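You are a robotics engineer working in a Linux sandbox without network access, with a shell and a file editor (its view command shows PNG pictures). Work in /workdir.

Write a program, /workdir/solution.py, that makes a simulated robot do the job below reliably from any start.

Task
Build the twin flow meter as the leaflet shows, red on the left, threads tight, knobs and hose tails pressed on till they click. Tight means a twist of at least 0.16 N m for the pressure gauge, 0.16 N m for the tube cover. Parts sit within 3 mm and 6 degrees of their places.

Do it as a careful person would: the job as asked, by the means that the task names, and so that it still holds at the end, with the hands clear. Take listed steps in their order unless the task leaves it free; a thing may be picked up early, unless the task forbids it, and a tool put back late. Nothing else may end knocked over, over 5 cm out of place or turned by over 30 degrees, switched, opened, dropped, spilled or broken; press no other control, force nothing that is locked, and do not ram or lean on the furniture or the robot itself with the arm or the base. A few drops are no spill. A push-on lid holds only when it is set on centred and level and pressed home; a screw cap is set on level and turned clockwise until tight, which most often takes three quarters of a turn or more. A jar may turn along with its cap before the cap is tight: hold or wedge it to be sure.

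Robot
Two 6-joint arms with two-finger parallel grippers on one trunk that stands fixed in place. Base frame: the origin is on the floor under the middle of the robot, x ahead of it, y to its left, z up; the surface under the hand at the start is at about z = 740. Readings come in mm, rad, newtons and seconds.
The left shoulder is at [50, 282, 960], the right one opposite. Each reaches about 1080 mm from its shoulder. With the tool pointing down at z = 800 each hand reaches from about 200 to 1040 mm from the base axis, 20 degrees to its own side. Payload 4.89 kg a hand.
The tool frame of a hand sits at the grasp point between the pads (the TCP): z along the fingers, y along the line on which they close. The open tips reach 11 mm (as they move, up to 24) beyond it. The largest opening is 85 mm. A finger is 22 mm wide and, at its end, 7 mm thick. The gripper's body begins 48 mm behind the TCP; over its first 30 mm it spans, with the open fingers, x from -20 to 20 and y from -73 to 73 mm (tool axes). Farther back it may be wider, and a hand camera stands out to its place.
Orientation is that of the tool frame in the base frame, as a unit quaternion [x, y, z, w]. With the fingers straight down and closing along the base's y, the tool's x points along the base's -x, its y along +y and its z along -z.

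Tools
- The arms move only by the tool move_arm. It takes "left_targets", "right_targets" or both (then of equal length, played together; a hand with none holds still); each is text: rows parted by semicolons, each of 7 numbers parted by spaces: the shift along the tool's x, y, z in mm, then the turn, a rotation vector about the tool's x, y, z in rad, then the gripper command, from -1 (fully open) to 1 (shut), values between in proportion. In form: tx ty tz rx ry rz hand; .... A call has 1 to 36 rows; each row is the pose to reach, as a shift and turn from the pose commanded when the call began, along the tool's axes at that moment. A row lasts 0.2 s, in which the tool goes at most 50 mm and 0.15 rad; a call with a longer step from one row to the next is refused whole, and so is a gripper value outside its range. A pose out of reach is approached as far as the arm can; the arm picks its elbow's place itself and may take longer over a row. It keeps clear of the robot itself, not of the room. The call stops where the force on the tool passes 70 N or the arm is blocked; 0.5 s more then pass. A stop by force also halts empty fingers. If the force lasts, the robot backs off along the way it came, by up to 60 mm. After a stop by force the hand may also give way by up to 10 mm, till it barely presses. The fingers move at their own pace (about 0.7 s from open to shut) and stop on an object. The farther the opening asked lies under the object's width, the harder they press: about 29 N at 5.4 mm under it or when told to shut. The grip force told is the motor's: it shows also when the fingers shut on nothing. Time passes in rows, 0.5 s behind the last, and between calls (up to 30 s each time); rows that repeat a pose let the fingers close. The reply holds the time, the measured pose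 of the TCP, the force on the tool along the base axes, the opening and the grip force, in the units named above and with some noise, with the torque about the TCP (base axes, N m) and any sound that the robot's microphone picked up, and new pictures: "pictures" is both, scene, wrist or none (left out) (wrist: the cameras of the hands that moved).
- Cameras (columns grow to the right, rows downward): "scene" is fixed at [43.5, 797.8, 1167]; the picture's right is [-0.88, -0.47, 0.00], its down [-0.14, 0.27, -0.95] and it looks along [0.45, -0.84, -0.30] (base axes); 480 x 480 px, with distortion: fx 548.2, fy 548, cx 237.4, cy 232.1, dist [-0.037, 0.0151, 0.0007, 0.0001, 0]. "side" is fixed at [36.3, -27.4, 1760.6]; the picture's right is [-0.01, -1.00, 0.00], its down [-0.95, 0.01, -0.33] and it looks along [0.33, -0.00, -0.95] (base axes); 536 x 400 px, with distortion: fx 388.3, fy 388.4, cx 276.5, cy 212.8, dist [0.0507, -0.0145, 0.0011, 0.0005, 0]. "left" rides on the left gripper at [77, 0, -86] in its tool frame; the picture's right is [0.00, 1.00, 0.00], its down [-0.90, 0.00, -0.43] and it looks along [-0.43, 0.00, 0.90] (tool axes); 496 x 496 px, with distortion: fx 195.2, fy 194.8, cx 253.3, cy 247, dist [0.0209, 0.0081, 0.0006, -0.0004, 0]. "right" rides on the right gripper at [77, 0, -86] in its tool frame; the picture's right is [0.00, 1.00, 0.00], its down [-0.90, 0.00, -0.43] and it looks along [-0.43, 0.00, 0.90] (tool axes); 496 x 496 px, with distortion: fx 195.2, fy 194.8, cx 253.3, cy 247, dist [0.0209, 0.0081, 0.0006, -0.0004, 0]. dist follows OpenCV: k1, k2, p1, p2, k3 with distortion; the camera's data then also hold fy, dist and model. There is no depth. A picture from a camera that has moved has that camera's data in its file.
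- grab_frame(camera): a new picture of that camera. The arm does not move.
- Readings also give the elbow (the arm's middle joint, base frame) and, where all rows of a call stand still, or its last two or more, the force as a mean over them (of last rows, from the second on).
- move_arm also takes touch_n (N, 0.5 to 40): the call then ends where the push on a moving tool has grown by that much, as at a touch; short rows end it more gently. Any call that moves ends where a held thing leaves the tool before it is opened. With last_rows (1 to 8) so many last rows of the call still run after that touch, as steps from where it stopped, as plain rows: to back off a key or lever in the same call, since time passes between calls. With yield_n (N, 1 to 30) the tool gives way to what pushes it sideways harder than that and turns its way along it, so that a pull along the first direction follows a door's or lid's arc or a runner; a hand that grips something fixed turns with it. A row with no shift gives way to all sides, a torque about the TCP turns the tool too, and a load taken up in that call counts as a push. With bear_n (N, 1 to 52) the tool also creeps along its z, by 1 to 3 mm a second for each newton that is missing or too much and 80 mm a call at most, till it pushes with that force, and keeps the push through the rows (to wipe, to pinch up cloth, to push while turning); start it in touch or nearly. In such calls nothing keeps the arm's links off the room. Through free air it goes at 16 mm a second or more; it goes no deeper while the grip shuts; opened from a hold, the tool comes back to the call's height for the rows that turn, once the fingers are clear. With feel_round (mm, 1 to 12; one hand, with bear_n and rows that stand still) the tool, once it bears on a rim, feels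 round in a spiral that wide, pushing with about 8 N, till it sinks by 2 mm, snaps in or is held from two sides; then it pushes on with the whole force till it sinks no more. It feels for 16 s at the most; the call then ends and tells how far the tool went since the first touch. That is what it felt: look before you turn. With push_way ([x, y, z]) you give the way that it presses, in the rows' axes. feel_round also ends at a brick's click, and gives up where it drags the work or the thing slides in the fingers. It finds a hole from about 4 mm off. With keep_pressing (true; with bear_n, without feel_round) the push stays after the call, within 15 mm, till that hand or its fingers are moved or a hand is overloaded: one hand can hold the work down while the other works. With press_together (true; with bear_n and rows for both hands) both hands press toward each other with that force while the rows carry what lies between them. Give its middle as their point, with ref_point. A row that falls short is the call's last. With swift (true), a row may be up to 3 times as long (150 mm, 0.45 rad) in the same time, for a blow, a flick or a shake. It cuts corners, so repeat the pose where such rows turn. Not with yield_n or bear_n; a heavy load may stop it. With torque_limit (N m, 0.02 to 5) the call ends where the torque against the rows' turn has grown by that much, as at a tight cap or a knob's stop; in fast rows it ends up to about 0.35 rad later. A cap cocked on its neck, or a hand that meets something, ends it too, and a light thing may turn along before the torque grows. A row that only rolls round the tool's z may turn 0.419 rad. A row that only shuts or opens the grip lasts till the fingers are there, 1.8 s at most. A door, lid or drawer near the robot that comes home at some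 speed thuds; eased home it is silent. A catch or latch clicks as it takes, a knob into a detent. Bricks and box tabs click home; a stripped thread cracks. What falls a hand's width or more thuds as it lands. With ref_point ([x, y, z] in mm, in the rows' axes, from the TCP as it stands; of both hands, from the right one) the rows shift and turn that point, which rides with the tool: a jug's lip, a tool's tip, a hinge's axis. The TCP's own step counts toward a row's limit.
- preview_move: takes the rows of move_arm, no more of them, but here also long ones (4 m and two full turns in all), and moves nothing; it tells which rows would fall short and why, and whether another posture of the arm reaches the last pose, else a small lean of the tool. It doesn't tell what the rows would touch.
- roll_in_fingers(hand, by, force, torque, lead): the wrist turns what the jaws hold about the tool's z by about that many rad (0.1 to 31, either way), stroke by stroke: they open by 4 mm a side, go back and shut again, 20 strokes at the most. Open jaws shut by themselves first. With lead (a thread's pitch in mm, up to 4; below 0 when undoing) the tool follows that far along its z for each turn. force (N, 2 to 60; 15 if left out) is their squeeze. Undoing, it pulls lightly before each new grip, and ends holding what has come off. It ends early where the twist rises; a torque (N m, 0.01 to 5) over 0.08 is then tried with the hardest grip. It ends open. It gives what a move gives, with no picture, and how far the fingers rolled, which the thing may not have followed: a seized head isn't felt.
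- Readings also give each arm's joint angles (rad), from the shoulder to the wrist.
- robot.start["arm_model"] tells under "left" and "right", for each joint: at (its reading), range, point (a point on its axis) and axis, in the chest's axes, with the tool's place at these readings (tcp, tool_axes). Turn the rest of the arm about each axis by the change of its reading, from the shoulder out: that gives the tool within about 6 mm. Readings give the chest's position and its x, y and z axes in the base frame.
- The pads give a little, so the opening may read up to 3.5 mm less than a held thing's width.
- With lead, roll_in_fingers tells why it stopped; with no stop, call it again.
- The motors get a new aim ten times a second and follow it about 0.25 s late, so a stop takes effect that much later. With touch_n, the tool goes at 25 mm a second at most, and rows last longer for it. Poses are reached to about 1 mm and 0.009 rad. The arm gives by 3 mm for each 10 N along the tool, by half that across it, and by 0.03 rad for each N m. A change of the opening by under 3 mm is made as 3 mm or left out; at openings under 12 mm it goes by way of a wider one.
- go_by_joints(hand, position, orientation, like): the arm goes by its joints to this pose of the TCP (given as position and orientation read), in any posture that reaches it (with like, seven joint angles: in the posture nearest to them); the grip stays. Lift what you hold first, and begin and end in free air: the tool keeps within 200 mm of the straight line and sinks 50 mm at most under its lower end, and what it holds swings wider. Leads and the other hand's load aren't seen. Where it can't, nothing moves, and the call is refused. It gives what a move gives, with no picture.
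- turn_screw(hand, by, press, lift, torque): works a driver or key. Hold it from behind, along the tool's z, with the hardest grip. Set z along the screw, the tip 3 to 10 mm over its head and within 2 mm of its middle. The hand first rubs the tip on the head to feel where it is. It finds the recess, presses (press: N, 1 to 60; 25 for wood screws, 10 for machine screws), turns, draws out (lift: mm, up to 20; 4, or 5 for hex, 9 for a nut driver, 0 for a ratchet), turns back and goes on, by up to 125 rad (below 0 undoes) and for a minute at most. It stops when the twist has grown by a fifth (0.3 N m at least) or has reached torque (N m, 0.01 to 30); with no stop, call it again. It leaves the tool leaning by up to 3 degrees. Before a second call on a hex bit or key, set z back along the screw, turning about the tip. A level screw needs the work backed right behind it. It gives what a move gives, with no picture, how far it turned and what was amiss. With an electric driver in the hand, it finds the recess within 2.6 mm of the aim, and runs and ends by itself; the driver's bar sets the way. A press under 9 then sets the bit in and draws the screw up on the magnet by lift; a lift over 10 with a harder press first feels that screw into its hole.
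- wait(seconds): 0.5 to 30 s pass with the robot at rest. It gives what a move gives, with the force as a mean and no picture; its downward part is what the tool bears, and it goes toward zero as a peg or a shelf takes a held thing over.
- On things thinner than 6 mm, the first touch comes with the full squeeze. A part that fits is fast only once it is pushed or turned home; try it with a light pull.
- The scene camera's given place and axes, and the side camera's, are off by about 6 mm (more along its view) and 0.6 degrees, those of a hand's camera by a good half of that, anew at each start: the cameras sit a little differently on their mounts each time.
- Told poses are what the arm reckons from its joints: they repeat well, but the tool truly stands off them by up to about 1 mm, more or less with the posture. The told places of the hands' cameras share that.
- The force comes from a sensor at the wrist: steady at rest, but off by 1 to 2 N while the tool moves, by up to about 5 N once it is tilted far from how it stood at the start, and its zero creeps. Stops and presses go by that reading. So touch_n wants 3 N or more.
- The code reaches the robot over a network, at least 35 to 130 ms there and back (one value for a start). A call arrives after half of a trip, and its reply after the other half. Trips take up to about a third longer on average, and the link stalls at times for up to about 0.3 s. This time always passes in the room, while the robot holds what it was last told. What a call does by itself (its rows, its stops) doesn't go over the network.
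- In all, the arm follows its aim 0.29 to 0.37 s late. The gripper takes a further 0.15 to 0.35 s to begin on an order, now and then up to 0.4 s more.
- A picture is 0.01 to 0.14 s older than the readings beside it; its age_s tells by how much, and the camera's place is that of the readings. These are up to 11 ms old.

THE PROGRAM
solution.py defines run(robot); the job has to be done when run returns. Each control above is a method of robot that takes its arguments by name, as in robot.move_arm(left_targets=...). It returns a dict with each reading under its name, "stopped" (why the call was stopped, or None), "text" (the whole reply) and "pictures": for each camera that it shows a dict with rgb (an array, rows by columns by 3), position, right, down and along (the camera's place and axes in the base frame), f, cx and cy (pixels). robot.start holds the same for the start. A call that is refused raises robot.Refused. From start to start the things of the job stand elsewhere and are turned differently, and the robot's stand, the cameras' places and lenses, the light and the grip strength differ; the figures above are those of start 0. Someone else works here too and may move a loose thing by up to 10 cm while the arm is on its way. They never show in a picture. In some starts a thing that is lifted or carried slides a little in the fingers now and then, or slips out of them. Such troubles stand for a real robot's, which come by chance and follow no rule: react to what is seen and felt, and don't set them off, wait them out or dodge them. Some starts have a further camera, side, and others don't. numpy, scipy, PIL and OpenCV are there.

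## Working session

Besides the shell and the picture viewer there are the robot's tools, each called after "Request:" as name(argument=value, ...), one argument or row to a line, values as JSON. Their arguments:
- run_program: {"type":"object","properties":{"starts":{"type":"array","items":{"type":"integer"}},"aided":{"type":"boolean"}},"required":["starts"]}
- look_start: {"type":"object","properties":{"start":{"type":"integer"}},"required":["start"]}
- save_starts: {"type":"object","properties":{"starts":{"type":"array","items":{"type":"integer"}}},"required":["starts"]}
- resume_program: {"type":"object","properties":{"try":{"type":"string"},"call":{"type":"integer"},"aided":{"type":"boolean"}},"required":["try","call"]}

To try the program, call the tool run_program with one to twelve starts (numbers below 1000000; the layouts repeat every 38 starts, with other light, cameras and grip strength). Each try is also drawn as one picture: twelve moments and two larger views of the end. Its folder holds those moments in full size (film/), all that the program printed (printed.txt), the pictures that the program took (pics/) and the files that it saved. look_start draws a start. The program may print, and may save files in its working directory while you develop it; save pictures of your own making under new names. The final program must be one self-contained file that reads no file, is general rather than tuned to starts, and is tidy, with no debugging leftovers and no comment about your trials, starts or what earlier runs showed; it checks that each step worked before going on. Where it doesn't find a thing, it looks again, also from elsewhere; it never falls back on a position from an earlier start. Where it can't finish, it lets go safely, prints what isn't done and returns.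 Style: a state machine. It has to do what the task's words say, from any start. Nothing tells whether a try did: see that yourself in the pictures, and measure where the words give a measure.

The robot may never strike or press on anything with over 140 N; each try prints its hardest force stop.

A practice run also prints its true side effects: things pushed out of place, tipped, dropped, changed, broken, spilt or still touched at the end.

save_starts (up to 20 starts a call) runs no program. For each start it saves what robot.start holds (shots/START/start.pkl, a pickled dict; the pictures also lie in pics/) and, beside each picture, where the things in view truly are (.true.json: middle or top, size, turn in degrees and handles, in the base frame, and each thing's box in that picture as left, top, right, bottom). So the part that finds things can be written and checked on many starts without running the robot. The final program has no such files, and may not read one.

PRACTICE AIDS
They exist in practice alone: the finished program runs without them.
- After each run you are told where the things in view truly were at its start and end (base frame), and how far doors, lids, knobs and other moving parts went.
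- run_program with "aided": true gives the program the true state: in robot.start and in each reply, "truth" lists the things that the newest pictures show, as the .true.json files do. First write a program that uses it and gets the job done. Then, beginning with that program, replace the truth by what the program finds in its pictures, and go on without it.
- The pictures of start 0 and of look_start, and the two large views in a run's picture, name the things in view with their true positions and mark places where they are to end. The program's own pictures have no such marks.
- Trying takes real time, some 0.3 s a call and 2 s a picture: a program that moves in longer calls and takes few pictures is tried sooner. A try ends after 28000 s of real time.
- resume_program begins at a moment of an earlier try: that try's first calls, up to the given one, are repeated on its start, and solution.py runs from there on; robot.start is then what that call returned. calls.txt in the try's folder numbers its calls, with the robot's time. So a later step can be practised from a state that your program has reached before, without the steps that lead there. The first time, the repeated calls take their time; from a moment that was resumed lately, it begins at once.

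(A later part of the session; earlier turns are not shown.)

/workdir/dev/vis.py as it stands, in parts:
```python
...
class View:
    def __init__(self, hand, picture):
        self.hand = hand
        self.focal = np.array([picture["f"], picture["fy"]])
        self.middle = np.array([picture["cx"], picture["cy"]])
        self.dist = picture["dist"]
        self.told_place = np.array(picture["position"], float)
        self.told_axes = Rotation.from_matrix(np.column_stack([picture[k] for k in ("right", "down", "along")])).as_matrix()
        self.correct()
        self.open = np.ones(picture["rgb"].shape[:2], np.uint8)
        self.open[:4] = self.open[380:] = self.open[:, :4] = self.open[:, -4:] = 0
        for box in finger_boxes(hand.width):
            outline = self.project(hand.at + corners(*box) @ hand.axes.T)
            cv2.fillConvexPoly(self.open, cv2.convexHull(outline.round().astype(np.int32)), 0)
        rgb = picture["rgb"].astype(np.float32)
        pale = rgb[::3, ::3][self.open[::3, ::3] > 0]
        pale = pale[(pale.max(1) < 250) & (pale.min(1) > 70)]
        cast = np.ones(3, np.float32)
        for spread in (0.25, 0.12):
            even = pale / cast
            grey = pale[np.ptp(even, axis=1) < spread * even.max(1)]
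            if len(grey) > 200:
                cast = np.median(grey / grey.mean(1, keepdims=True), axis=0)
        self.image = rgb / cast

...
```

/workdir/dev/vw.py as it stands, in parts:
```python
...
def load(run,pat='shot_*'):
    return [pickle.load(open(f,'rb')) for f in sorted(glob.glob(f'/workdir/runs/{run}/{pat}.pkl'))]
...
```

View /tmp/a.png

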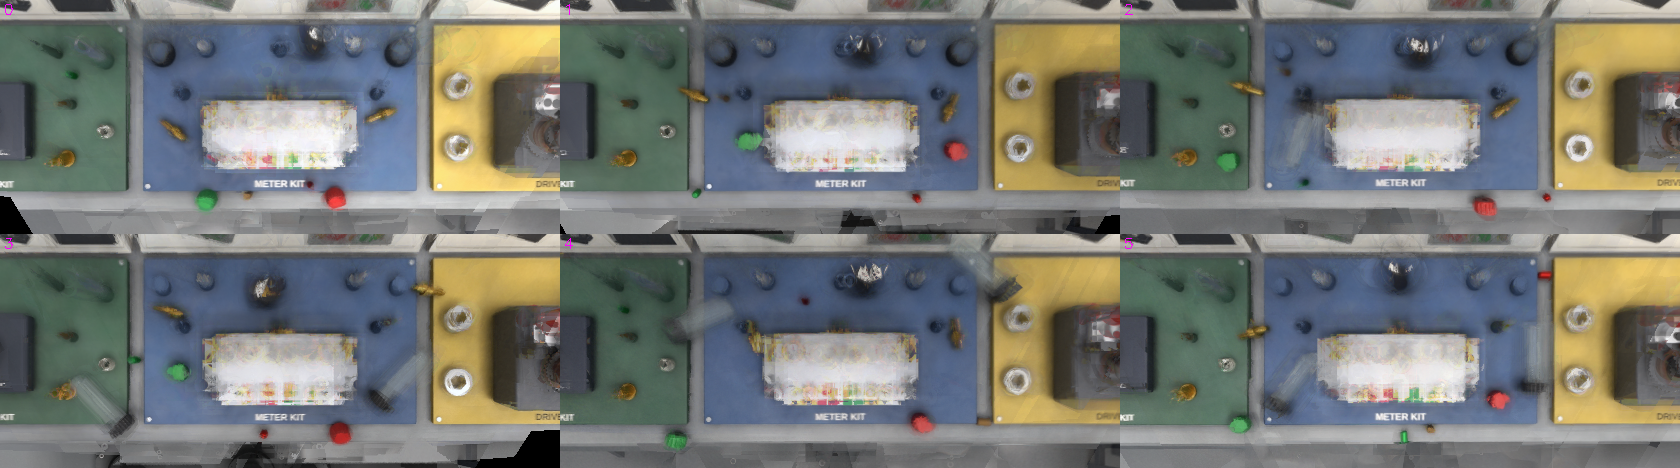

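```bash
cd /workdir && mkdir -p src && cat > src/a_geometry.py <<'E'
"""Builds the twin flow meter with two arms and their hand cameras.

The job is a state machine (class Job, at the end of the file). It finds the
block, calibrates both hand cameras on it, surveys the bench, and then takes
the leaflet's steps in order: locate a part, pick it, pass it to the other hand
if it lies on its side, seat it, press or screw it home, and check it.

Lengths are in mm, angles in rad unless a name says degrees, forces in N.
"""
import itertools
import math
from dataclasses import dataclass, field
from typing import NamedTuple

import cv2
import numpy as np
from scipy import ndimage
from scipy.spatial.transform import Rotation

UP = np.array([0.0, 0.0, 1.0])


class Trouble(Exception):
    """A step did not go as planned; the job recovers and looks again."""


# --------------------------------------------------------------------------
# Geometry
# --------------------------------------------------------------------------

def norm(vectors):
    return np.sqrt(np.sum(np.square(vectors), axis=-1))


def unit(vectors):
    return vectors / np.maximum(norm(vectors), 1e-9)[..., None]


def turn(rotation_vector):
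    return Rotation.from_rotvec(rotation_vector).as_matrix()


def frame(z, x):
    """Axes with the given z, and with x as near to the given x as can be."""
    z = unit(z)
    x = unit(x - z * (x @ z))
    return np.column_stack([x, np.cross(z, x), z])


def heading(degrees):
    return np.array([math.cos(math.radians(degrees)), math.sin(math.radians(degrees)), 0.0])


def downward(degrees=180):
    """The tool pointing down, with its camera toward that heading."""
    return frame(-UP, heading(degrees))


def degrees_between(a, b):
    return math.degrees(math.acos(np.clip(a @ b, -1, 1)))


def lattice(xs, ys, zs):
    """All points with these coordinates, indexed by x, y and z."""
    return np.stack(np.meshgrid(xs, ys, zs, indexing="ij"), -1).astype(float)


def box_distance(points, low, high):
    outside = np.maximum(np.subtract(low, points), np.subtract(points, high))
    return norm(np.maximum(outside, 0)) + np.minimum(outside.max(-1), 0)


def cylinder_distance(points, foot, axis, length, radius):
    along = (points - foot) @ axis
    radial = norm(points - foot - along[..., None] * axis) - radius
    axial = np.maximum(-along, along - length)
    return np.hypot(np.maximum(radial, 0), np.maximum(axial, 0)) + np.minimum(np.maximum(radial, axial), 0)


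class Pose(NamedTuple):
    place: np.ndarray
    axes: np.ndarray

    def to_base(self, points):
        return self.place + np.asarray(points, float) @ self.axes.T

    def to_local(self, points):
        return (points - self.place) @ self.axes

    def shifted(self, offset):
        return Pose(self.place + offset, self.axes)

    def backed(self, distance):
        return self.shifted(-distance * self.axes[:, 2])


E
cat > src/c_arms.py <<'E'
# --------------------------------------------------------------------------
# Arms and grippers
# --------------------------------------------------------------------------

FULLY_OPEN = 85.0
ARM_BASE = np.array([60.0, 420.0, 960.0])
UPPER_ARM, FOREARM, WRIST_OFFSET, WRIST_LINK, TOOL_LENGTH = 425.0, 392.0, 134.0, 100.0, 242.0
ROLL_LIMIT = 2.9
BASE_KEEP_OUT = 290.0


def tip_length(gap):
    """How far the finger tips reach beyond the TCP at this opening."""
    return math.sqrt(57.5 ** 2 - (37 - (85.3 - min(gap, FULLY_OPEN)) / 2) ** 2) - 33


def finger_boxes(gap):
    """Pads and links of both fingers, as x, y and z ranges in the tool frame."""
    half, end = gap / 2, tip_length(gap)
    boxes = [((-11, 11), (half, half + 7.5), (end - 37.5, end)),
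             ((-13.5, 13.5), (half, half + 14), (end - 45, end - 30)),
             ((-13.5, 13.5), (half, half + 26), (end - 60, end - 42)),
             ((-20, 20), (half, max(half + 31, 64)), (-95, end - 58))]
    return boxes + [(x, (-y[1], -y[0]), z) for x, y, z in boxes]


def hand_points(gap):
    """Points on those surfaces of gripper and camera that can meet something, in the tool frame."""
    others = [((-40, 40), (-40, 40), (-150, -66)), ((64, 104), (-17, 17), (-118, -80))]
    points = []
    for box in finger_boxes(gap) + others:
        spacing = 6 if box[2][1] > -25 else 14
        grid = lattice(*(np.linspace(a, b, max(2, round((b - a) / spacing) + 1)) for a, b in box))
        points += [grid[:, :, -1].reshape(-1, 3), grid[[0, -1]][:, [0, -1], :-1].reshape(-1, 3)]
    return np.vstack(points)


class Hand:
    """One arm: its newest readings, its camera's calibration and what it holds."""

    def __init__(self, name, side):
        self.name, self.side = name, side
        self.mirror = np.array([1, side, 1])
        self.gap = FULLY_OPEN
        self.mount = np.zeros(6)
        self.load = None

    def read(self, reply):
        axes = Rotation.from_quat(reply[self.name + "_orientation"]).as_matrix()
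        self.pose = Pose(np.array(reply[self.name + "_position"], float), axes)
        self.width = reply[self.name + "_width"]
        self.force = np.array(reply[self.name + "_contact_force"], float)
        self.torque = np.array(reply[self.name + "_wrist_torque"], float)

    def wrist(self, place, z):
        """Wrist centre from the arm's base, pitch axis and wrist axis, mirrored onto the left arm."""
        centre = (place - TOOL_LENGTH * z) * self.mirror - ARM_BASE
        pan = -math.atan2(centre[1], centre[0]) - math.asin(min(1, WRIST_OFFSET / norm(centre[:2])))
        pitch_axis = np.array([math.sin(pan), math.cos(pan), 0])
        return centre, pitch_axis, unit(np.cross(z * self.mirror, pitch_axis))

    def roll(self, pose):
        """The last joint's angle at this pose."""
        wrist_axis = self.wrist(pose.place, pose.axes[:, 2])[2]
        x, z = pose.axes[:, 0] * self.mirror, pose.axes[:, 2] * self.mirror
        return math.atan2(x @ np.cross(z, wrist_axis), -x @ wrist_axis)

    def rolled(self, place, z, roll):
        """The pose at this place and direction with the last joint at that angle."""
        wrist_axis = self.wrist(place, z)[2]
        x = math.sin(roll) * np.cross(z * self.mirror, wrist_axis) - math.cos(roll) * wrist_axis
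        return Pose(place, frame(z, x * self.mirror))

    def wrist_points(self, pose):
        """Middles of the three wrist housings in the base frame."""
        centre, pitch_axis, wrist_axis = self.wrist(pose.place, pose.axes[:, 2])
        second = centre - WRIST_LINK * wrist_axis
        return (np.array([centre, second, second + WRIST_OFFSET * pitch_axis]) + ARM_BASE) * self.mirror

    def reaches(self, pose):
        centre, pitch_axis, wrist_axis = self.wrist(pose.place, pose.axes[:, 2])
        span = norm(centre - WRIST_LINK * wrist_axis + WRIST_OFFSET * pitch_axis)
        nearest = min(norm(centre[:2]), norm((pose.place * self.mirror - ARM_BASE)[:2]))
        return (nearest > BASE_KEEP_OUT and 170 < span < UPPER_ARM + FOREARM - 25
                and abs(pose.axes[:, 2] * self.mirror @ pitch_axis) < 0.95 and abs(self.roll(pose)) < ROLL_LIMIT)

    def line(self, start, goal, step, twist):
        """Poses from start to goal, at most step and twist apart, with the last joint turning evenly."""
        rolls = self.roll(start), self.roll(goal)
        count = max(1, math.ceil(norm(goal.place - start.place) / step))
        while True:
            poses = [self.rolled(start.place + t * (goal.place - start.place),
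                                 unit(start.axes[:, 2] + t * (goal.axes[:, 2] - start.axes[:, 2])),
                                 rolls[0] + t * (rolls[1] - rolls[0])) for t in np.linspace(0, 1, count + 1)]
            turns = Rotation.from_matrix([pose.axes for pose in poses])
            largest = (turns[:-1].inv() * turns[1:]).magnitude().max()
            if largest <= twist:
                return poses[1:]
            count = max(count + 1, math.ceil(count * largest / twist))

    def rows(self, path):
        """The text for move_arm of a path of poses and openings, from where the hand is now."""
        rows, last = [], np.zeros(3)
        for pose, gap in path:
            twist = Rotation.from_matrix(self.pose.axes.T @ pose.axes).as_rotvec()
            last = twist + unit(twist) * math.tau * round((last - twist) @ unit(twist) / math.tau)
            numbers = [*self.pose.to_local(pose.place), *last, np.clip(1 - 2 * gap / FULLY_OPEN, -1, 1)]
            rows.append(" ".join(f"{number:.4f}" for number in numbers))
        return ";".join(rows)

    def hang(self, axes):
        """How far gripper, camera and load hang under the TCP at this orientation."""
        lowest = (hand_points(self.width) @ axes[2]).min()
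        if self.load:
            ends = self.load.foot + np.outer([0, self.load.kind.length], self.load.axis)
            lowest = min(lowest, (ends @ axes[2]).min() - self.load.kind.radius * norm((axes @ self.load.axis)[:2]))
        return -lowest


class Arms:
    """Moves the two hands and takes their pictures."""

    def __init__(self, robot):
        self.robot = robot
        self.left, self.right = self.hands = Hand("left", 1), Hand("right", -1)
        self.read(robot.start)

    def read(self, reply):
        self.reply = reply
        for hand in self.hands:
            hand.read(reply)

    def other(self, hand):
        return self.right if hand is self.left else self.left

    def heard_click(self):
        return any(line.startswith("heard") and ("snap" in line or "click" in line)
                   for line in self.reply["text"].splitlines())

    def play(self, paths, **options):
        """Runs paths of poses and openings; tells whether a stop that was asked for ended them."""
        length = max(map(len, paths.values()))
        paths = {hand: path + path[-1:] * (length - len(path)) for hand, path in paths.items()}
        for first in range(0, length, 36):
            pieces = {hand: path[first:first + 36] for hand, path in paths.items()}
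            targets = {hand.name + "_targets": hand.rows(piece) for hand, piece in pieces.items()}
            try:
                self.read(self.robot.move_arm(**targets, **options))
            except self.robot.Refused as refusal:
                raise Trouble(f"a move was refused: {refusal}")
            for hand, piece in pieces.items():
                hand.gap = piece[-1][1]
            stopped = self.reply["stopped"]
            if "out of reach" in self.reply["text"]:
                raise Trouble("a pose was out of reach")
            if stopped and {"touch_n", "torque_limit", "feel_round"} & set(options):
                return True
            if stopped:
                raise Trouble(stopped)
        return False

    def glide(self, hand, goal, gap=None, step=45, twist=0.14, **options):
        """A straight move of one hand at an easy pace."""
        gap = hand.gap if gap is None else gap
        return self.play({hand: [(pose, gap) for pose in hand.line(hand.pose, goal, step, twist)]}, **options)

    def grip(self, hand, gap):
        self.play({hand: [(hand.pose, gap)]})

    def route(self, hand, goal, floor, gap=None):
        """A path that rises till all of the hand is above the floor, crosses over, and comes down on the goal."""
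        def lifted(pose):
            return pose.shifted(UP * max(0, floor + hand.hang(pose.axes) - pose.place[2]))

        start, end = lifted(hand.pose), lifted(goal)
        poses = [lifted(pose) for pose in hand.line(start, end, 95, 0.38)]
        if end.place[2] > goal.place[2] + 1:
            poses += [end] + hand.line(end, goal, 60, 0.38)
        path = [(pose, hand.gap if gap is None else gap) for pose in poses + [goal]]
        if start.place[2] > hand.pose.place[2] + 1:
            path = [(pose, hand.gap) for pose in hand.line(hand.pose, start, 60, 0.38) + [start]] + path
        return path

    def travel(self, routes):
        """Runs routes swiftly; of two hands, the second waits till the first is out of its way."""
        if len(routes) == 2:
            (_, leading), (follower, path) = routes.items()
            for _ in leading:
                pairs = zip(leading + leading[-1:] * len(path), path + path[-1:] * len(leading))
                if min(norm((a.place - b.place)[:2]) for (a, _), (b, _) in pairs) > 260:
                    break
                path = [(follower.pose, follower.gap)] + path
            routes = {**routes, follower: path}
        self.play(routes, swift=True)

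    def falls_short(self, hand, poses):
        reply = self.robot.preview_move(**{hand.name + "_targets": hand.rows([(pose, hand.gap) for pose in poses])})
        return "fall short" in reply["text"]

    def wait(self, seconds):
        self.read(self.robot.wait(seconds=seconds))

    def look(self, hand):
        return View(hand, self.robot.grab_frame(camera=hand.name)["pictures"][hand.name])


E
cat > src/d_views.py <<'E'
# --------------------------------------------------------------------------
# Pictures
# --------------------------------------------------------------------------

# Ranges of hue (degrees), saturation and value, after white balance.
COLOURS = {
    "red": ((-14, 12), (0.45, 2), (0.08, 2)),
    "green": ((118, 146), (0.37, 2), (0.10, 2)),
    "brass": ((35, 58), (0.42, 2), (0.10, 2)),
    "bronze": ((27, 36), (0.33, 0.60), (0.15, 2)),
    "dark": ((-99, 399), (-1, 0.30), (-1, 0.28)),
    "white": ((-99, 399), (-1, 0.14), (0.50, 2)),
    "clear": ((-99, 399), (-1, 2), (-1, 2)),
    "blue mat": ((208, 234), (0.24, 0.55), (0.15, 2)),
    "green mat": ((128, 165), (0.14, 0.33), (0.18, 2)),
    "yellow mat": ((40, 49), (0.42, 0.63), (0.40, 2)),
    "table": ((-99, 399), (-1, 0.11), (0.33, 2)),
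}
COLOUR_SOFTNESS = (4, 0.08, 0.06)
MATS = ("blue mat", "green mat", "yellow mat")


def sample(image, pixels, interpolation=cv2.INTER_LINEAR):
    """The image's values at any array of pixel positions; zero outside of it."""
    flat = pixels.reshape(-1, 2).astype(np.float32)
    values = cv2.remap(image, np.resize(flat, (len(flat) // 512 + 1, 512, 2)), None, interpolation)
    return values.reshape(-1, *image.shape[2:])[:len(flat)].reshape(pixels.shape[:-1] + image.shape[2:])


class View:
    """A white-balanced picture of a hand camera, with the calibrated pose of that camera."""

    def __init__(self, hand, picture):
        self.hand = hand
        self.focal = np.array([picture["f"], picture["fy"]], np.float32)
        self.middle = np.array([picture["cx"], picture["cy"]], np.float32)
        self.distortion = [float(k) for k in picture["dist"][:4]]
        axes = np.column_stack([picture[name] for name in ("right", "down", "along")])
        self.told = Pose(np.array(picture["position"], float), Rotation.from_matrix(axes).as_matrix())
        self.correct(hand.mount)
        self.unhidden = np.zeros(picture["rgb"].shape[:2], np.uint8)
        self.unhidden[4:370, 4:-4] = 1
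        for box in finger_boxes(hand.width):
            outline = self.project(hand.pose.to_base(lattice(*box).reshape(-1, 3)))
            cv2.fillConvexPoly(self.unhidden, cv2.convexHull(outline.round().astype(np.int32)), 0)
        self.image = self.balanced(picture["rgb"].astype(np.float32))
        self.maps = {}

    def balanced(self, rgb):
        pale = rgb[::3, ::3][self.unhidden[::3, ::3] > 0]
        pale = pale[(pale.max(1) < 250) & (pale.min(1) > 70)]
        cast = np.ones(3, np.float32)
        for tolerance in (0.25, 0.12):
            even = pale / cast
            grey = pale[np.ptp(even, axis=1) < tolerance * even.max(1)]
            if len(grey) > 200:
                cast = np.median(grey / grey.mean(1, keepdims=True), axis=0)
        return rgb / cast

    def correct(self, mount):
        """Applies the mount's error: a shift in mm and a turn in hundredths of a rad."""
        self.place = self.told.to_base(mount[:3])
        self.axes = self.told.axes @ turn(mount[3:] / 100)

    def project(self, points):
        local = (points - self.place.astype(points.dtype)) @ self.axes.astype(points.dtype)
        depth = np.maximum(local[..., 2], 1)
        x, y = np.clip(local[..., 0] / depth, -2, 2), np.clip(local[..., 1] / depth, -2, 2)
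        k1, k2, p1, p2 = self.distortion
        r2 = x * x + y * y
        gain = 1 + r2 * (k1 + k2 * r2) + 2 * (p1 * y + p2 * x)
        return np.stack([x * gain + p2 * r2, y * gain + p1 * r2], -1) * self.focal + self.middle

    def shows(self, points):
        return sample(self.unhidden, self.project(points), cv2.INTER_NEAREST) > 0

    def colour(self, name):
        """For each pixel, from 0 to 1, how well it has that colour."""
        if name not in self.maps:
            hsv = cv2.cvtColor(cv2.GaussianBlur(self.image, (0, 0), 0.6) / 255, cv2.COLOR_RGB2HSV)
            hsv[..., 0] = (hsv[..., 0] + 60) % 360 - 60
            fit = 1
            for channel, (low, high), softness in zip(cv2.split(hsv), COLOURS[name], COLOUR_SOFTNESS):
                fit = fit * np.clip(np.minimum(channel - low, high - channel) / softness + 1, 0, 1)
            self.maps[name] = fit
        return self.maps[name]


class Outline(NamedTuple):
    """Points on edges as one view sees them, their outward normals, and how much each counts."""
    points: np.ndarray
    normals: np.ndarray
    weights: np.ndarray
    colours: tuple = ()


def find_edges(view, outline, reach):
    """Searches across each outline point; gives the edges' pixels, their normals and weights."""
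    pixels = view.project(outline.points)
    along = unit(view.project(outline.points + 0.1 * unit(np.cross(outline.normals, outline.points - view.place))) - pixels)
    across = along[:, ::-1] * [1, -1]
    across *= np.sign(np.sum(across * (view.project(outline.points + outline.normals) - pixels), 1))[:, None]
    steps = np.arange(-reach - 1, reach + 1.01, 0.5)
    line = pixels[:, None] + steps[:, None] * across[:, None]
    colours = sum(sample(view.image, line + k * along[:, None], cv2.INTER_CUBIC) for k in (-0.7, 0, 0.7)) / 3
    slope = norm(colours[:, 2:] - colours[:, :-2])
    before, here, after = slope[:, :-2], slope[:, 1:-1], slope[:, 2:]
    peaks = np.where((here >= before) & (here >= after), here * np.exp(-0.7 * (steps[2:-2] / reach) ** 2), 0)
    for name, which in outline.colours:
        inside = line[which, 2:-2] - 1.5 * across[which, None]
        peaks[which] *= 0.15 + 0.85 * sample(view.colour(name), inside)
    best = np.arange(len(pixels)), peaks.argmax(1)
    bend = np.minimum(before[best] - 2 * here[best] + after[best], -1e-6)
    shift = steps[2:-2][best[1]] + np.clip(0.25 * (before[best] - after[best]) / bend, -0.5, 0.5)
    return pixels + shift[:, None] * across, across, outline.weights * np.clip(peaks[best] / 10 - 0.25, 0, 1)


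def fit_edges(views, outline_of, start, spread, reaches):
    """Adjusts a state till its outlines lie on edges; gives it and the share of points that do.

    The spread tells how far each number of the state may be expected to lie from its start.
    """
    start, spread = np.array(start, float), np.array(spread, float)
    state = start

    def misses(trial):
        return np.concatenate([np.sum((view.project(outline_of(trial, view).points) - pixels) * across, 1)
                               for view, (pixels, across, _) in zip(views, edges)])

    for reach in reaches:
        edges = [find_edges(view, outline_of(state, view), reach) for view in views]
        weights = np.concatenate([weight for _, _, weight in edges])
        miss = misses(state)
        slopes = np.column_stack([(misses(state + 0.01 * way) - miss) / 0.01 for way in np.eye(len(state))])
        step = np.zeros(len(state))
        for _ in range(5):
            robust = weights / (1 + ((miss + slopes @ step) / (0.25 * reach)) ** 2)
            normal = slopes.T @ (slopes * robust[:, None]) + np.diag(spread ** -2)
            step = -np.linalg.solve(normal, slopes.T @ (robust * miss) + (state - start) / spread ** 2)
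        state = state + step
    expected = sum(outline_of(state, view).weights.sum() for view in views)
    return state, weights @ np.exp(-misses(state) ** 2) / max(expected, 8)


# --------------------------------------------------------------------------
# Finding the block
# --------------------------------------------------------------------------

def rectangle_edges(x, y, count):
    shares = np.linspace(0.12, 0.88, count)
    points = [(np.interp(t, (0, 1), x), side, 0) for side in y for t in shares]
    points += [(side, np.interp(t, (0, 1), y), 0) for side in x for t in shares]
    return np.array(points), np.repeat([[0, -1, 0], [0, 1, 0], [-1, 0, 0], [1, 0, 0]], count, 0)


FACE_POINTS, FACE_NORMALS = map(np.vstack, zip(
    rectangle_edges((-46.8, 46.8), (-104.2, 104.2), 12),
    rectangle_edges((-42, -16), (10, 22), 4),
    rectangle_edges((-42, -16), (-22, -10), 4)))


def block_pose(state):
    """The block's state is the middle of its top and its turn in hundredths of a rad."""
    return Pose(state[:3], turn(UP * state[3] / 100))


def block_outline(state, view):
    """The edges of the block's top and of the red and green patches on it."""
    if len(state) > 4:
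        view.correct(state[4:])
    pose = block_pose(state)
    points = pose.to_base(FACE_POINTS)
    return Outline(points, FACE_NORMALS @ pose.axes.T, view.shows(points) * 1.0)


def search_block(view, height):
    """Looks for a red and a green patch side by side; gives the best block state and its quality."""
    grid = lattice(np.arange(100, 750), np.arange(-500, 500), [height])[:, :, 0]
    pixels = view.project(grid)
    patches = []
    for name in ("red", "green"):
        _, _, stats, middles = cv2.connectedComponentsWithStats(np.uint8(sample(view.colour(name), pixels) > 0.5))
        sized = (stats[:, cv2.CC_STAT_AREA] > 100) & (stats[:, cv2.CC_STAT_AREA] < 520)
        patches.append([grid[0, 0] + (row, column, 0) for column, row in middles[sized]])
    fits = [(None, 0)]
    for red, green in itertools.product(*patches):
        if abs(norm(red - green) - 32) < 7:
            ahead = np.cross(unit(red - green), UP)
            start = [*((red + green) / 2 + 29 * ahead), 100 * math.atan2(ahead[1], ahead[0])]
            fits.append(fit_edges([view], block_outline, start, (8, 8, 8, 10), (8, 6, 4, 3, 2, 1.5)))
    return max(fits, key=lambda fit: fit[1])


def calibrate(hand, views, block, height_spread):
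    """Fits the camera's mount and the block to several views of one hand; gives the block and the quality."""
    spread = (20, 20, height_spread, 10, 4, 4, 7, 0.8, 0.8, 0.8)
    start = np.array([*block, *hand.mount])
    state, quality = fit_edges(views, block_outline, start, spread, (9, 7, 5, 3, 2, 1.5, 1.5))
    hand.mount = state[4:]
    for view in views:
        view.correct(hand.mount)
    return state[:4], quality


E
cat > dev/build.sh <<'E'
#!/bin/bash
cd /workdir && cat src/[a-z]_*.py > dev/main.py && python3 -c "import ast;ast.parse(open('dev/main.py').read())"
E
chmod +x dev/build.sh; dev/build.sh
cat > solution.py <<'E'
import sys,os,time,pickle
sys.path.insert(0,'/workdir/dev')
from main import *
def run(robot):
    A=Arms(robot); L,R=A.hands; log=open('log.txt','w'); shots=[]; T={}
    def look(h,tag):
        r=robot.grab_frame(camera=h.name); p=r['pictures'][h.name]
        for t in r['truth']: T[(t['name'],tuple(t['centre']))]=t
        shots.append(dict(p,hand=h.name,p=h.pose.place,R=h.pose.axes,width=h.width,tag=tag,time=A.reply['time_s']))
        return View(h,p)
    def both(goals,floor=875): A.travel({h:A.route(h,g,floor) for h,g in goals.items()})
    D=downward()
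    both({h:Pose(np.array([430.,150*h.side,1050]),D) for h in A.hands})
    V={h:[look(h,'over')] for h in A.hands}
    fits=[search_block(V[h][0],786) for h in A.hands]; print(fits,file=log,flush=True)
    B=max(fits,key=lambda f:f[1])[0]; O=np.array([*B[:2],786])
    for x,ys in ((45,(180,60,-60,-180)),(195,(-180,-60,60,180))):
        for y in ys:
            both({h:Pose(O+[x,y+150*h.side,160],D) for h in A.hands})
            for h in A.hands: V[h].append(look(h,'survey'))
    blocks={}
    for h in (R,L):
        blocks[h],q=calibrate(h,V[h],B,10); print(h.name,blocks[h].round(2),h.mount.round(2),q,A.reply['time_s'],file=log,flush=True)
    park={h:Pose(np.array([O[0]+130,600*h.side,1000]),D) for h in A.hands}
    for h in (R,L):
        o=A.other(h); b=block_pose(blocks[h]); P=b.to_base([-10,0,105])
        A.travel({o:A.route(o,park[o],875),h:A.route(h,Pose(P,downward(180-150*h.side)),875)}); V[h].append(look(h,'roll'))
        both({h:Pose(P,D)}); V[h].append(look(h,'roll'))
        for k in range(2): print('settle',np.round(np.array(robot.grab_frame(camera=h.name)['pictures'][h.name]['position'])-shots[-1]['position'],2),np.round(h.pose.to_local(np.array(shots[-1]['position'])),2),file=log)
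        blocks[h],q=calibrate(h,V[h],blocks[h],10); print(h.name,blocks[h].round(2),h.mount.round(2),q,file=log,flush=True)
        b=block_pose(blocks[h]); A.glide(h,Pose(b.to_base([-29,0,24.5+15]),D),gap=0,step=25)
        st=A.glide(h,h.pose.shifted(-UP*28),step=4,touch_n=4); z=h.pose.place[2]-tip_length(0); print('touch',st,z,h.force,h.width,file=log)
        blocks[h][2]=z; blocks[h],q=calibrate(h,V[h],blocks[h],.01); print(h.name,blocks[h].round(2),h.mount.round(2),q,A.reply['time_s'],file=log,flush=True)
    W={'valve knob':27,'float':10,'hose':17,'gauge':50,'filter':11,'cover':38,'flow tube':18}
    parts=[t for t in T.values() if any(w in t['name'] for w in W)]
    tall=[np.array(t['centre'][:2]) for t in parts if t['foot_top_z'][1]>820]
    try:
      for h in (L,R):
        o=A.other(h)
        for k,t in sorted(enumerate(parts),key=lambda t:t[1]['centre'][1]*h.side):
            c=np.array(t['centre'],float)
            if (c[1]-O[1])*h.side<0: continue
            w=[v for n,v in W.items() if n in t['name']][0]; Rm=downward(180+(k%5-2)*40)
            ztip=max(t['foot_top_z'][1]+12,800,*[860*(norm(c[:2]-q)<95) for q in tall])
            g=Pose(np.array([*c[:2],ztip+tip_length(w+10)]),Rm); up=Pose(np.array([*c[:2],900])-45*Rm[:,0],Rm)
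            if not(h.reaches(g) and h.reaches(up)): continue
            A.travel({o:A.route(o,park[o],875),h:A.route(h,up,875,w+10)}); look(h,'above%d'%k)
            A.travel({h:A.route(h,g,875)}); look(h,'near%d'%k)
    except Trouble as e: print(e)
    both({h:h.pose.shifted(UP*30) for h in A.hands})
    pickle.dump(dict(O=O,T=list(T.values()),parts=parts,shots=shots,mount={h.name:h.mount for h in A.hands},block={h.name:blocks[h] for h in A.hands}),open('data.pkl','wb'))
E
```

```text
(no output)
```

Request:
run_program(
  starts=[5,6,31,32],
  aided=true,
)

```text
start 5: the program ran to its end; ended at 82 s after 92 calls; force stops 0; side effects: none; picture: runs/010_start5/film.png
truly, at the start (base frame, mm): sintered filter middle [460.0, 169.0, 759.0], turned 69.0 degrees; flow tube middle [498.0, 110.0, 792.0], turned -90.0 degrees; red float middle [273.0, -218.0, 749.0], turned 38.0 degrees; flow tube middle [498.0, -110.0, 792.0], turned -90.0 degrees; green float middle [297.0, 142.0, 759.0], turned 89.0 degrees; pressure gauge middle [483.0, -29.0, 771.0], turned -24.0 degrees; tube cover middle [366.0, 147.0, 769.0], turned 161.0 degrees; red valve knob middle [262.0, -124.0, 753.0], turned -88.0 degrees; hose tail middle [435.0, 225.0, 757.0], turned -90.0 degrees; tube cover middle [490.0, -175.0, 801.0], turned -90.0 degrees; green valve knob middle [330.0, 254.0, 759.0], turned 151.0 degrees; hose tail middle [407.0, -152.0, 758.0], turned -52.0 degrees; room light switch middle [736.0, 320.0, 1148.0], turned to 8.0 degrees (shut -8.0, open 8.0); light wall switch middle [736.0, 120.0, 1148.0], turned to 8.0 degrees (shut -8.0, open 8.0); torch leaflet middle [642.0, 435.0, 873.0], turned -90.0 degrees; wire liner middle [490.0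, 330.0, 794.0], turned -90.0 degrees
truly, at the end (base frame, mm): sintered filter middle [460.0, 169.0, 759.0], turned 69.0 degrees; flow tube middle [498.0, 110.0, 792.0], turned -90.0 degrees; red float middle [273.0, -218.0, 749.0], turned 38.0 degrees; flow tube middle [498.0, -110.0, 792.0], turned -90.0 degrees; pressure gauge middle [483.0, -29.0, 771.0], turned -24.0 degrees; tube cover middle [366.0, 147.0, 769.0], turned 161.0 degrees; red valve knob middle [262.0, -124.0, 753.0], turned -88.0 degrees; hose tail middle [435.0, 225.0, 757.0], turned -90.0 degrees; tube cover middle [490.0, -175.0, 801.0], turned -90.0 degrees; green valve knob middle [330.0, 254.0, 759.0], turned 151.0 degrees; hose tail middle [407.0, -152.0, 758.0], turned -52.0 degrees; new drive roll middle [350.0, -261.0, 757.0], turned -73.0 degrees; retaining knob middle [373.0, -373.0, 836.0], turned -90.0 degrees; rusty drive roll middle [373.0, -373.0, 815.0], turned -90.0 degrees; new drive roll middle [440.0, -261.0, 757.0], turned -56.0 degrees; neck sleeve middle [495.0, 610.0, 784.0], turned -90.0 degrees
truly, parts that move: room light switch turns from -8 (shut) to 8 (open) degrees: 8 at the start, 8 to 8 on the way, 8 at the end; light wall switch turns from -8 (shut) to 8 (open) degrees: 8 at the start, 8 to 8 on the way, 8 at the end

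start 6: the program ran to its end; ended at 79 s after 84 calls; force stops 0; side effects: none; picture: runs/010_start6/film.png
truly, at the start (base frame, mm): sintered filter middle [388.0, -262.0, 759.0], turned -164.0 degrees; flow tube middle [448.0, 10.0, 792.0], turned -90.0 degrees; red float middle [221.0, -76.0, 749.0], turned -135.0 degrees; flow tube middle [448.0, -210.0, 792.0], turned -90.0 degrees; green float middle [332.0, 118.0, 749.0], turned -157.0 degrees; pressure gauge middle [427.0, -84.0, 768.0], turned 15.0 degrees; tube cover middle [268.0, 164.0, 769.0], turned 44.0 degrees; red valve knob middle [224.0, -189.0, 754.0], turned 82.0 degrees; hose tail middle [402.0, 63.0, 758.0], turned 100.0 degrees; tube cover middle [304.0, -275.0, 769.0], turned -43.0 degrees; green valve knob middle [314.0, 49.0, 759.0], turned 134.0 degrees; hose tail middle [434.0, -319.0, 754.0], turned -16.0 degrees; light wall switch middle [686.0, 20.0, 1148.0], turned to 8.0 degrees (shut -8.0, open 8.0); room light switch middle [686.0, 220.0, 1148.0], turned to 8.0 degrees (shut -8.0, open 8.0); flow meter leaflet middle [592.0, -100.0, 873.0], turned -90.0 degrees; wire drive leaflet middle [592.0, -535.0, 873.0], turned -90.0 degrees
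truly, at the end (base frame, mm): sintered filter middle [388.0, -262.0, 759.0], turned -164.0 degrees; flow tube middle [448.0, 10.0, 792.0], turned -90.0 degrees; red float middle [221.0, -76.0, 749.0], turned -135.0 degrees; flow tube middle [448.0, -210.0, 792.0], turned -90.0 degrees; green float middle [332.0, 118.0, 749.0], turned -157.0 degrees; pressure gauge middle [427.0, -84.0, 768.0], turned 15.0 degrees; tube cover middle [268.0, 164.0, 769.0], turned 44.0 degrees; red valve knob middle [224.0, -189.0, 754.0], turned 82.0 degrees; hose tail middle [402.0, 63.0, 758.0], turned 100.0 degrees; tube cover middle [304.0, -275.0, 769.0], turned -43.0 degrees; green valve knob middle [314.0, 49.0, 759.0], turned 134.0 degrees; hose tail middle [434.0, -319.0, 754.0], turned -16.0 degrees; new drive roll middle [390.0, -361.0, 757.0], turned -56.0 degrees; new drive roll middle [300.0, -361.0, 757.0], turned -73.0 degrees; retaining knob middle [323.0, -473.0, 836.0], turned -90.0 degrees; rusty drive roll middle [323.0, -473.0, 815.0], turned -90.0 degrees
truly, parts that move: light wall switch turns from -8 (shut) to 8 (open) degrees: 8 at the start, 8 to 8 on the way, 8 at the end; room light switch turns from -8 (shut) to 8 (open) degrees: 8 at the start, 8 to 8 on the way, 8 at the end

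start 31: the program ran to its end; ended at 81 s after 92 calls; force stops 0; side effects: none; picture: runs/010_start31/film.png
truly, at the start (base frame, mm): sintered filter middle [547.0, -19.0, 759.0], turned -94.0 degrees; flow tube middle [548.0, 60.0, 792.0], turned -90.0 degrees; red float middle [559.0, -298.0, 759.0], turned 10.0 degrees; flow tube middle [548.0, -160.0, 792.0], turned -90.0 degrees; green float middle [529.0, 96.0, 759.0], turned -89.0 degrees; pressure gauge middle [330.0, 33.0, 761.0], turned 12.0 degrees; tube cover middle [536.0, 162.0, 768.0], turned 66.0 degrees; red valve knob middle [396.0, -200.0, 759.0], turned 159.0 degrees; hose tail middle [466.0, 170.0, 749.0], turned 79.0 degrees; tube cover middle [540.0, -225.0, 801.0], turned -90.0 degrees; green valve knob middle [398.0, 143.0, 759.0], turned 56.0 degrees; hose tail middle [487.0, -226.0, 758.0], turned 64.0 degrees; retaining knob middle [423.0, -423.0, 836.0], turned -90.0 degrees; new drive roll middle [490.0, -311.0, 757.0], turned -56.0 degrees; rusty drive roll middle [423.0, -423.0, 815.0], turned -90.0 degrees; light wall switch middle [786.0, 70.0, 1148.0], turned to 8.0 degrees (shut -8.0, open 8.0)
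truly, at the end (base frame, mm): sintered filter middle [547.0, -19.0, 759.0], turned -94.0 degrees; flow tube middle [548.0, 60.0, 792.0], turned -90.0 degrees; red float middle [559.0, -298.0, 759.0], turned 10.0 degrees; flow tube middle [548.0, -160.0, 792.0], turned -90.0 degrees; green float middle [529.0, 96.0, 759.0], turned -89.0 degrees; pressure gauge middle [330.0, 33.0, 761.0], turned 12.0 degrees; tube cover middle [536.0, 162.0, 768.0], turned 66.0 degrees; red valve knob middle [396.0, -200.0, 759.0], turned 159.0 degrees; hose tail middle [466.0, 170.0, 749.0], turned 79.0 degrees; tube cover middle [540.0, -225.0, 801.0], turned -90.0 degrees; green valve knob middle [398.0, 143.0, 759.0], turned 56.0 degrees; hose tail middle [487.0, -226.0, 758.0], turned 64.0 degrees; new drive roll middle [490.0, -311.0, 757.0], turned -56.0 degrees; retaining knob middle [423.0, -423.0, 836.0], turned -90.0 degrees; rusty drive roll middle [423.0, -423.0, 815.0], turned -90.0 degrees; new drive roll middle [400.0, -311.0, 757.0], turned -73.0 degrees
truly, parts that move: light wall switch turns from -8 (shut) to 8 (open) degrees: 8 at the start, 8 to 8 on the way, 8 at the end

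start 32: the program ran to its end; ended at 86 s after 92 calls; force stops 0; side effects: none; picture: runs/010_start32/film.png
truly, at the start (base frame, mm): sintered filter middle [323.0, -125.0, 745.0], turned 94.0 degrees; flow tube middle [548.0, 160.0, 792.0], turned -90.0 degrees; red float middle [453.0, -142.0, 759.0], turned 89.0 degrees; flow tube middle [548.0, -60.0, 792.0], turned -90.0 degrees; green float middle [322.0, 160.0, 745.0], turned 89.0 degrees; pressure gauge middle [545.0, 79.0, 771.0], turned 47.0 degrees; tube cover middle [335.0, 268.0, 763.0], turned -90.0 degrees; red valve knob middle [323.0, 1.0, 754.0], turned 58.0 degrees; hose tail middle [460.0, 297.0, 758.0], turned 116.0 degrees; tube cover middle [550.0, -164.0, 769.0], turned -127.0 degrees; green valve knob middle [415.0, 220.0, 759.0], turned 17.0 degrees; hose tail middle [441.0, -97.0, 758.0], turned 4.0 degrees; wire drive leaflet middle [692.0, -385.0, 873.0], turned -90.0 degrees; push-on nozzle middle [530.0, 310.0, 780.0], turned -90.0 degrees; wire liner middle [540.0, 380.0, 794.0], turned -90.0 degrees; light wall switch middle [786.0, 170.0, 1148.0], turned to 8.0 degrees (shut -8.0, open 8.0)
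truly, at the end (base frame, mm): sintered filter middle [323.0, -125.0, 745.0], turned 94.0 degrees; flow tube middle [548.0, 160.0, 792.0], turned -90.0 degrees; red float middle [453.0, -142.0, 759.0], turned 89.0 degrees; flow tube middle [548.0, -60.0, 792.0], turned -90.0 degrees; green float middle [322.0, 160.0, 745.0], turned 89.0 degrees; pressure gauge middle [545.0, 79.0, 771.0], turned 47.0 degrees; tube cover middle [335.0, 268.0, 763.0], turned -90.0 degrees; red valve knob middle [323.0, 1.0, 754.0], turned 58.0 degrees; hose tail middle [460.0, 297.0, 758.0], turned 116.0 degrees; tube cover middle [550.0, -164.0, 769.0], turned -127.0 degrees; green valve knob middle [415.0, 220.0, 759.0], turned 17.0 degrees; hose tail middle [441.0, -97.0, 758.0], turned 4.0 degrees; new drive roll middle [490.0, -211.0, 757.0], turned -56.0 degrees; new drive roll middle [400.0, -211.0, 757.0], turned -73.0 degrees; retaining knob middle [423.0, -323.0, 836.0], turned -90.0 degrees; rusty drive roll middle [423.0, -323.0, 815.0], turned -90.0 degrees
truly, parts that move: light wall switch turns from -8 (shut) to 8 (open) degrees: 8 at the start, 8 to 8 on the way, 8 at the end
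```

```bash
cd /workdir && tail -n 30 runs/010_*/log.txt | cut -c1-200; ls -la runs/010_start5/data.pkl; df -h /workdir | tail -1
```

```text
==> runs/010_start31/log.txt <==
[(array([ 4.26645457e+02, -5.19821061e+01,  7.79340833e+02,  6.38625510e-01]), np.float64(0.9629351012871105)), (array([ 4.16261607e+02, -5.38031612e+01,  7.85084178e+02, -1.10894358e-01]), np.float64
right [425.42 -52.6  782.35   0.9 ] [ 0.02 -0.18  1.3  -0.58  0.15 -0.1 ] 0.47684420989938237 13.6
left [ 4.2717e+02 -5.2620e+01  7.7913e+02  6.0000e-02] [-0.07 -0.08 -0.07 -0.5  -0.23  0.63] 0.888760226316731 13.6
settle [ 0.  -0.1  0. ] [ 7.553e+01  2.000e-02 -8.715e+01]
settle [ 0.  -0.1  0. ] [ 7.553e+01  2.000e-02 -8.715e+01]
right [ 4.2055e+02 -4.9890e+01  7.8202e+02  1.7000e-01] [ 2.97  2.13  4.   -0.28  0.25 -0.18] 0.8366025603982489
touch True 785.2782602501462 [ 0.1 -0.2  1.1] 0.0
right [ 4.2054e+02 -4.9890e+01  7.8528e+02  1.7000e-01] [ 3.03  3.66  1.12 -0.22  0.23 -0.19] 0.836875388901555 22.5
settle [0.  0.  0.1] [ 76.37  -0.54 -84.95]
settle [0.  0.  0.1] [ 76.37  -0.54 -84.95]
left [ 4.2381e+02 -5.1790e+01  7.8040e+02 -3.0000e-02] [ 0.79 -2.54 -2.8  -0.52 -0.23  0.66] 0.8436384908685481
touch True 785.4782602501463 [ 0.2 -0.2  1.5] 0.0
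left [ 4.1988e+02 -5.0720e+01  7.8548e+02 -6.0000e-02] [ 1.86 -4.03 -9.13 -0.57 -0.23  0.66] 0.8874491598125772 32.5

==> runs/010_start32/log.txt <==
[(array([ 4.19024853e+02,  4.78644998e+01,  7.82964314e+02, -2.28592371e-03]), np.float64(0.961303707437289)), (array([4.17925115e+02, 5.17463645e+01, 7.88875222e+02, 3.40047107e-01]), np.float64(0.95
right [ 4.2011e+02  5.1950e+01  7.8594e+02 -1.0000e-01] [ 0.7  -0.35  2.68 -0.13 -0.27  0.35] 0.8843065388054308 14.8
left [4.2008e+02 5.0340e+01 7.8144e+02 1.8000e-01] [-0.08 -0.14 -0.12 -0.24  0.77  0.08] 0.8930533025402123 14.8
settle [0. 0. 0.] [ 77.85   0.66 -86.79]
settle [-0.1  0.   0. ] [ 77.85   0.66 -86.79]
right [ 4.1871e+02  5.0760e+01  7.8624e+02 -3.0000e-02] [-0.67 -1.62  1.89 -0.13 -0.24  0.44] 0.8758971475023654
touch True 785.8782602501462 [ 0.4 -0.5  1.8] 0.0
right [ 4.1871e+02  5.0750e+01  7.8588e+02 -3.0000e-02] [-0.69 -1.8   2.21 -0.14 -0.23  0.44] 0.8760986751152896 24.4
settle [0.  0.1 0. ] [ 77.17   0.58 -85.25]
settle [0.  0.1 0. ] [ 77.17   0.58 -85.25]
left [4.1934e+02 5.0310e+01 7.8137e+02 3.0000e-02] [-0.08 -0.67 -0.56 -0.19  0.78  0.06] 0.8902942384834386
touch True 785.3782602501462 [0.3 0.1 1. ] 0.0
left [4.1935e+02 5.0310e+01 7.8538e+02 4.0000e-02] [-0.1   1.03 -4.18 -0.2   0.79  0.05] 0.8899273038485237 33.5

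==> runs/010_start5/log.txt <==
[(array([371.02656721,   1.9723515 , 783.23202465,   1.08003984]), np.float64(0.9407784903550255)), (array([ 3.69221445e+02, -2.95894060e-01,  7.87419726e+02, -5.05813765e-01]), np.float64(0.946762469
right [ 3.6897e+02  1.0000e-01  7.8714e+02 -6.0000e-02] [-0.24  0.03  0.19 -0.1   0.23 -0.36] 0.8537264645405398 14.1
left [3.6819e+02 1.9600e+00 7.8302e+02 8.0000e-02] [-0.22  0.11 -1.06  0.26 -0.24  1.02] 0.8989390539411117 14.1
settle [0. 0. 0.] [ 76.5   -0.89 -86.6 ]
settle [0. 0. 0.] [ 76.5   -0.89 -86.6 ]
right [ 3.7096e+02 -9.4000e-01  7.8581e+02  2.0000e-02] [-1.19  1.39  2.06 -0.07  0.18 -0.38] 0.8693707809781623
touch True 785.6782602501462 [ 0.6 -0.4  1.4] 0.0
right [ 3.7097e+02 -9.4000e-01  7.8568e+02  1.0000e-02] [-1.19  1.38  2.21 -0.06  0.19 -0.38] 0.8690708079598132 23.4
settle [0. 0. 0.] [ 77.46  -0.67 -85.41]
settle [0. 0. 0.] [ 77.46  -0.67 -85.41]
left [ 3.6992e+02 -7.0000e-01  7.8213e+02  4.0000e-02] [-2.54  1.05  0.51  0.21 -0.32  0.94] 0.8872967056473936
touch True 785.6782602501462 [-0.2  0.4  1.4] 0.0
left [ 3.6991e+02 -7.0000e-01  7.8568e+02  5.0000e-02] [-2.57  2.56 -2.7   0.2  -0.32  0.94] 0.8867099714901291 31.9

==> runs/010_start6/log.txt <==
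[(array([ 3.22004928e+02, -1.02953013e+02,  7.84120657e+02,  2.19945764e-01]), np.float64(0.9542118094778118)), (array([ 3.18246581e+02, -1.02545185e+02,  7.83996011e+02, -1.66835425e-01]), np.float64
right [ 3.1845e+02 -1.0375e+02  7.8560e+02 -3.0000e-02] [ 0.18 -0.01 -0.54 -0.12 -0.13 -0.48] 0.893278802312372 16.6
left [ 3.2150e+02 -1.0113e+02  7.8361e+02  9.0000e-02] [-0.26  0.18 -1.42 -0.11  0.48  0.39] 0.8797846839229462 16.6
settle [ 0.  -0.1  0. ] [ 75.85   0.95 -87.  ]
settle [ 0.  -0.1  0. ] [ 75.85   0.95 -87.  ]
right [ 3.2024e+02 -9.8570e+01  7.8504e+02  1.2000e-01] [ 4.99  1.05  0.76 -0.2  -0.04 -0.39] 0.8945211043175061
touch True 785.3782602501462 [-0.4  0.4  0.7] 0.0
right [ 3.2025e+02 -9.8570e+01  7.8538e+02  1.2000e-01] [ 5.04  1.21  0.44 -0.2  -0.06 -0.4 ] 0.8944562148708035 26.2
settle [0.  0.1 0. ] [ 76.17  -0.39 -85.15]
settle [0.  0.1 0. ] [ 76.17  -0.39 -85.15]
left [ 3.2055e+02 -1.0012e+02  7.8450e+02 -8.0000e-02] [ 0.87 -0.76 -2.86 -0.28  0.46  0.37] 0.8797426150410171
touch True 785.4782602501463 [-0.1  0.4  1.4] 0.0
left [ 3.2052e+02 -1.0012e+02  7.8548e+02 -6.0000e-02] [ 0.92 -0.47 -3.79 -0.32  0.44  0.38] 0.8819988355895363 35.2
-rw-r--r-- 1 agent agent 33988400 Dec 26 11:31 runs/010_start5/data.pkl
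/dev/vda        252G  2.1G   80G   3% /
```

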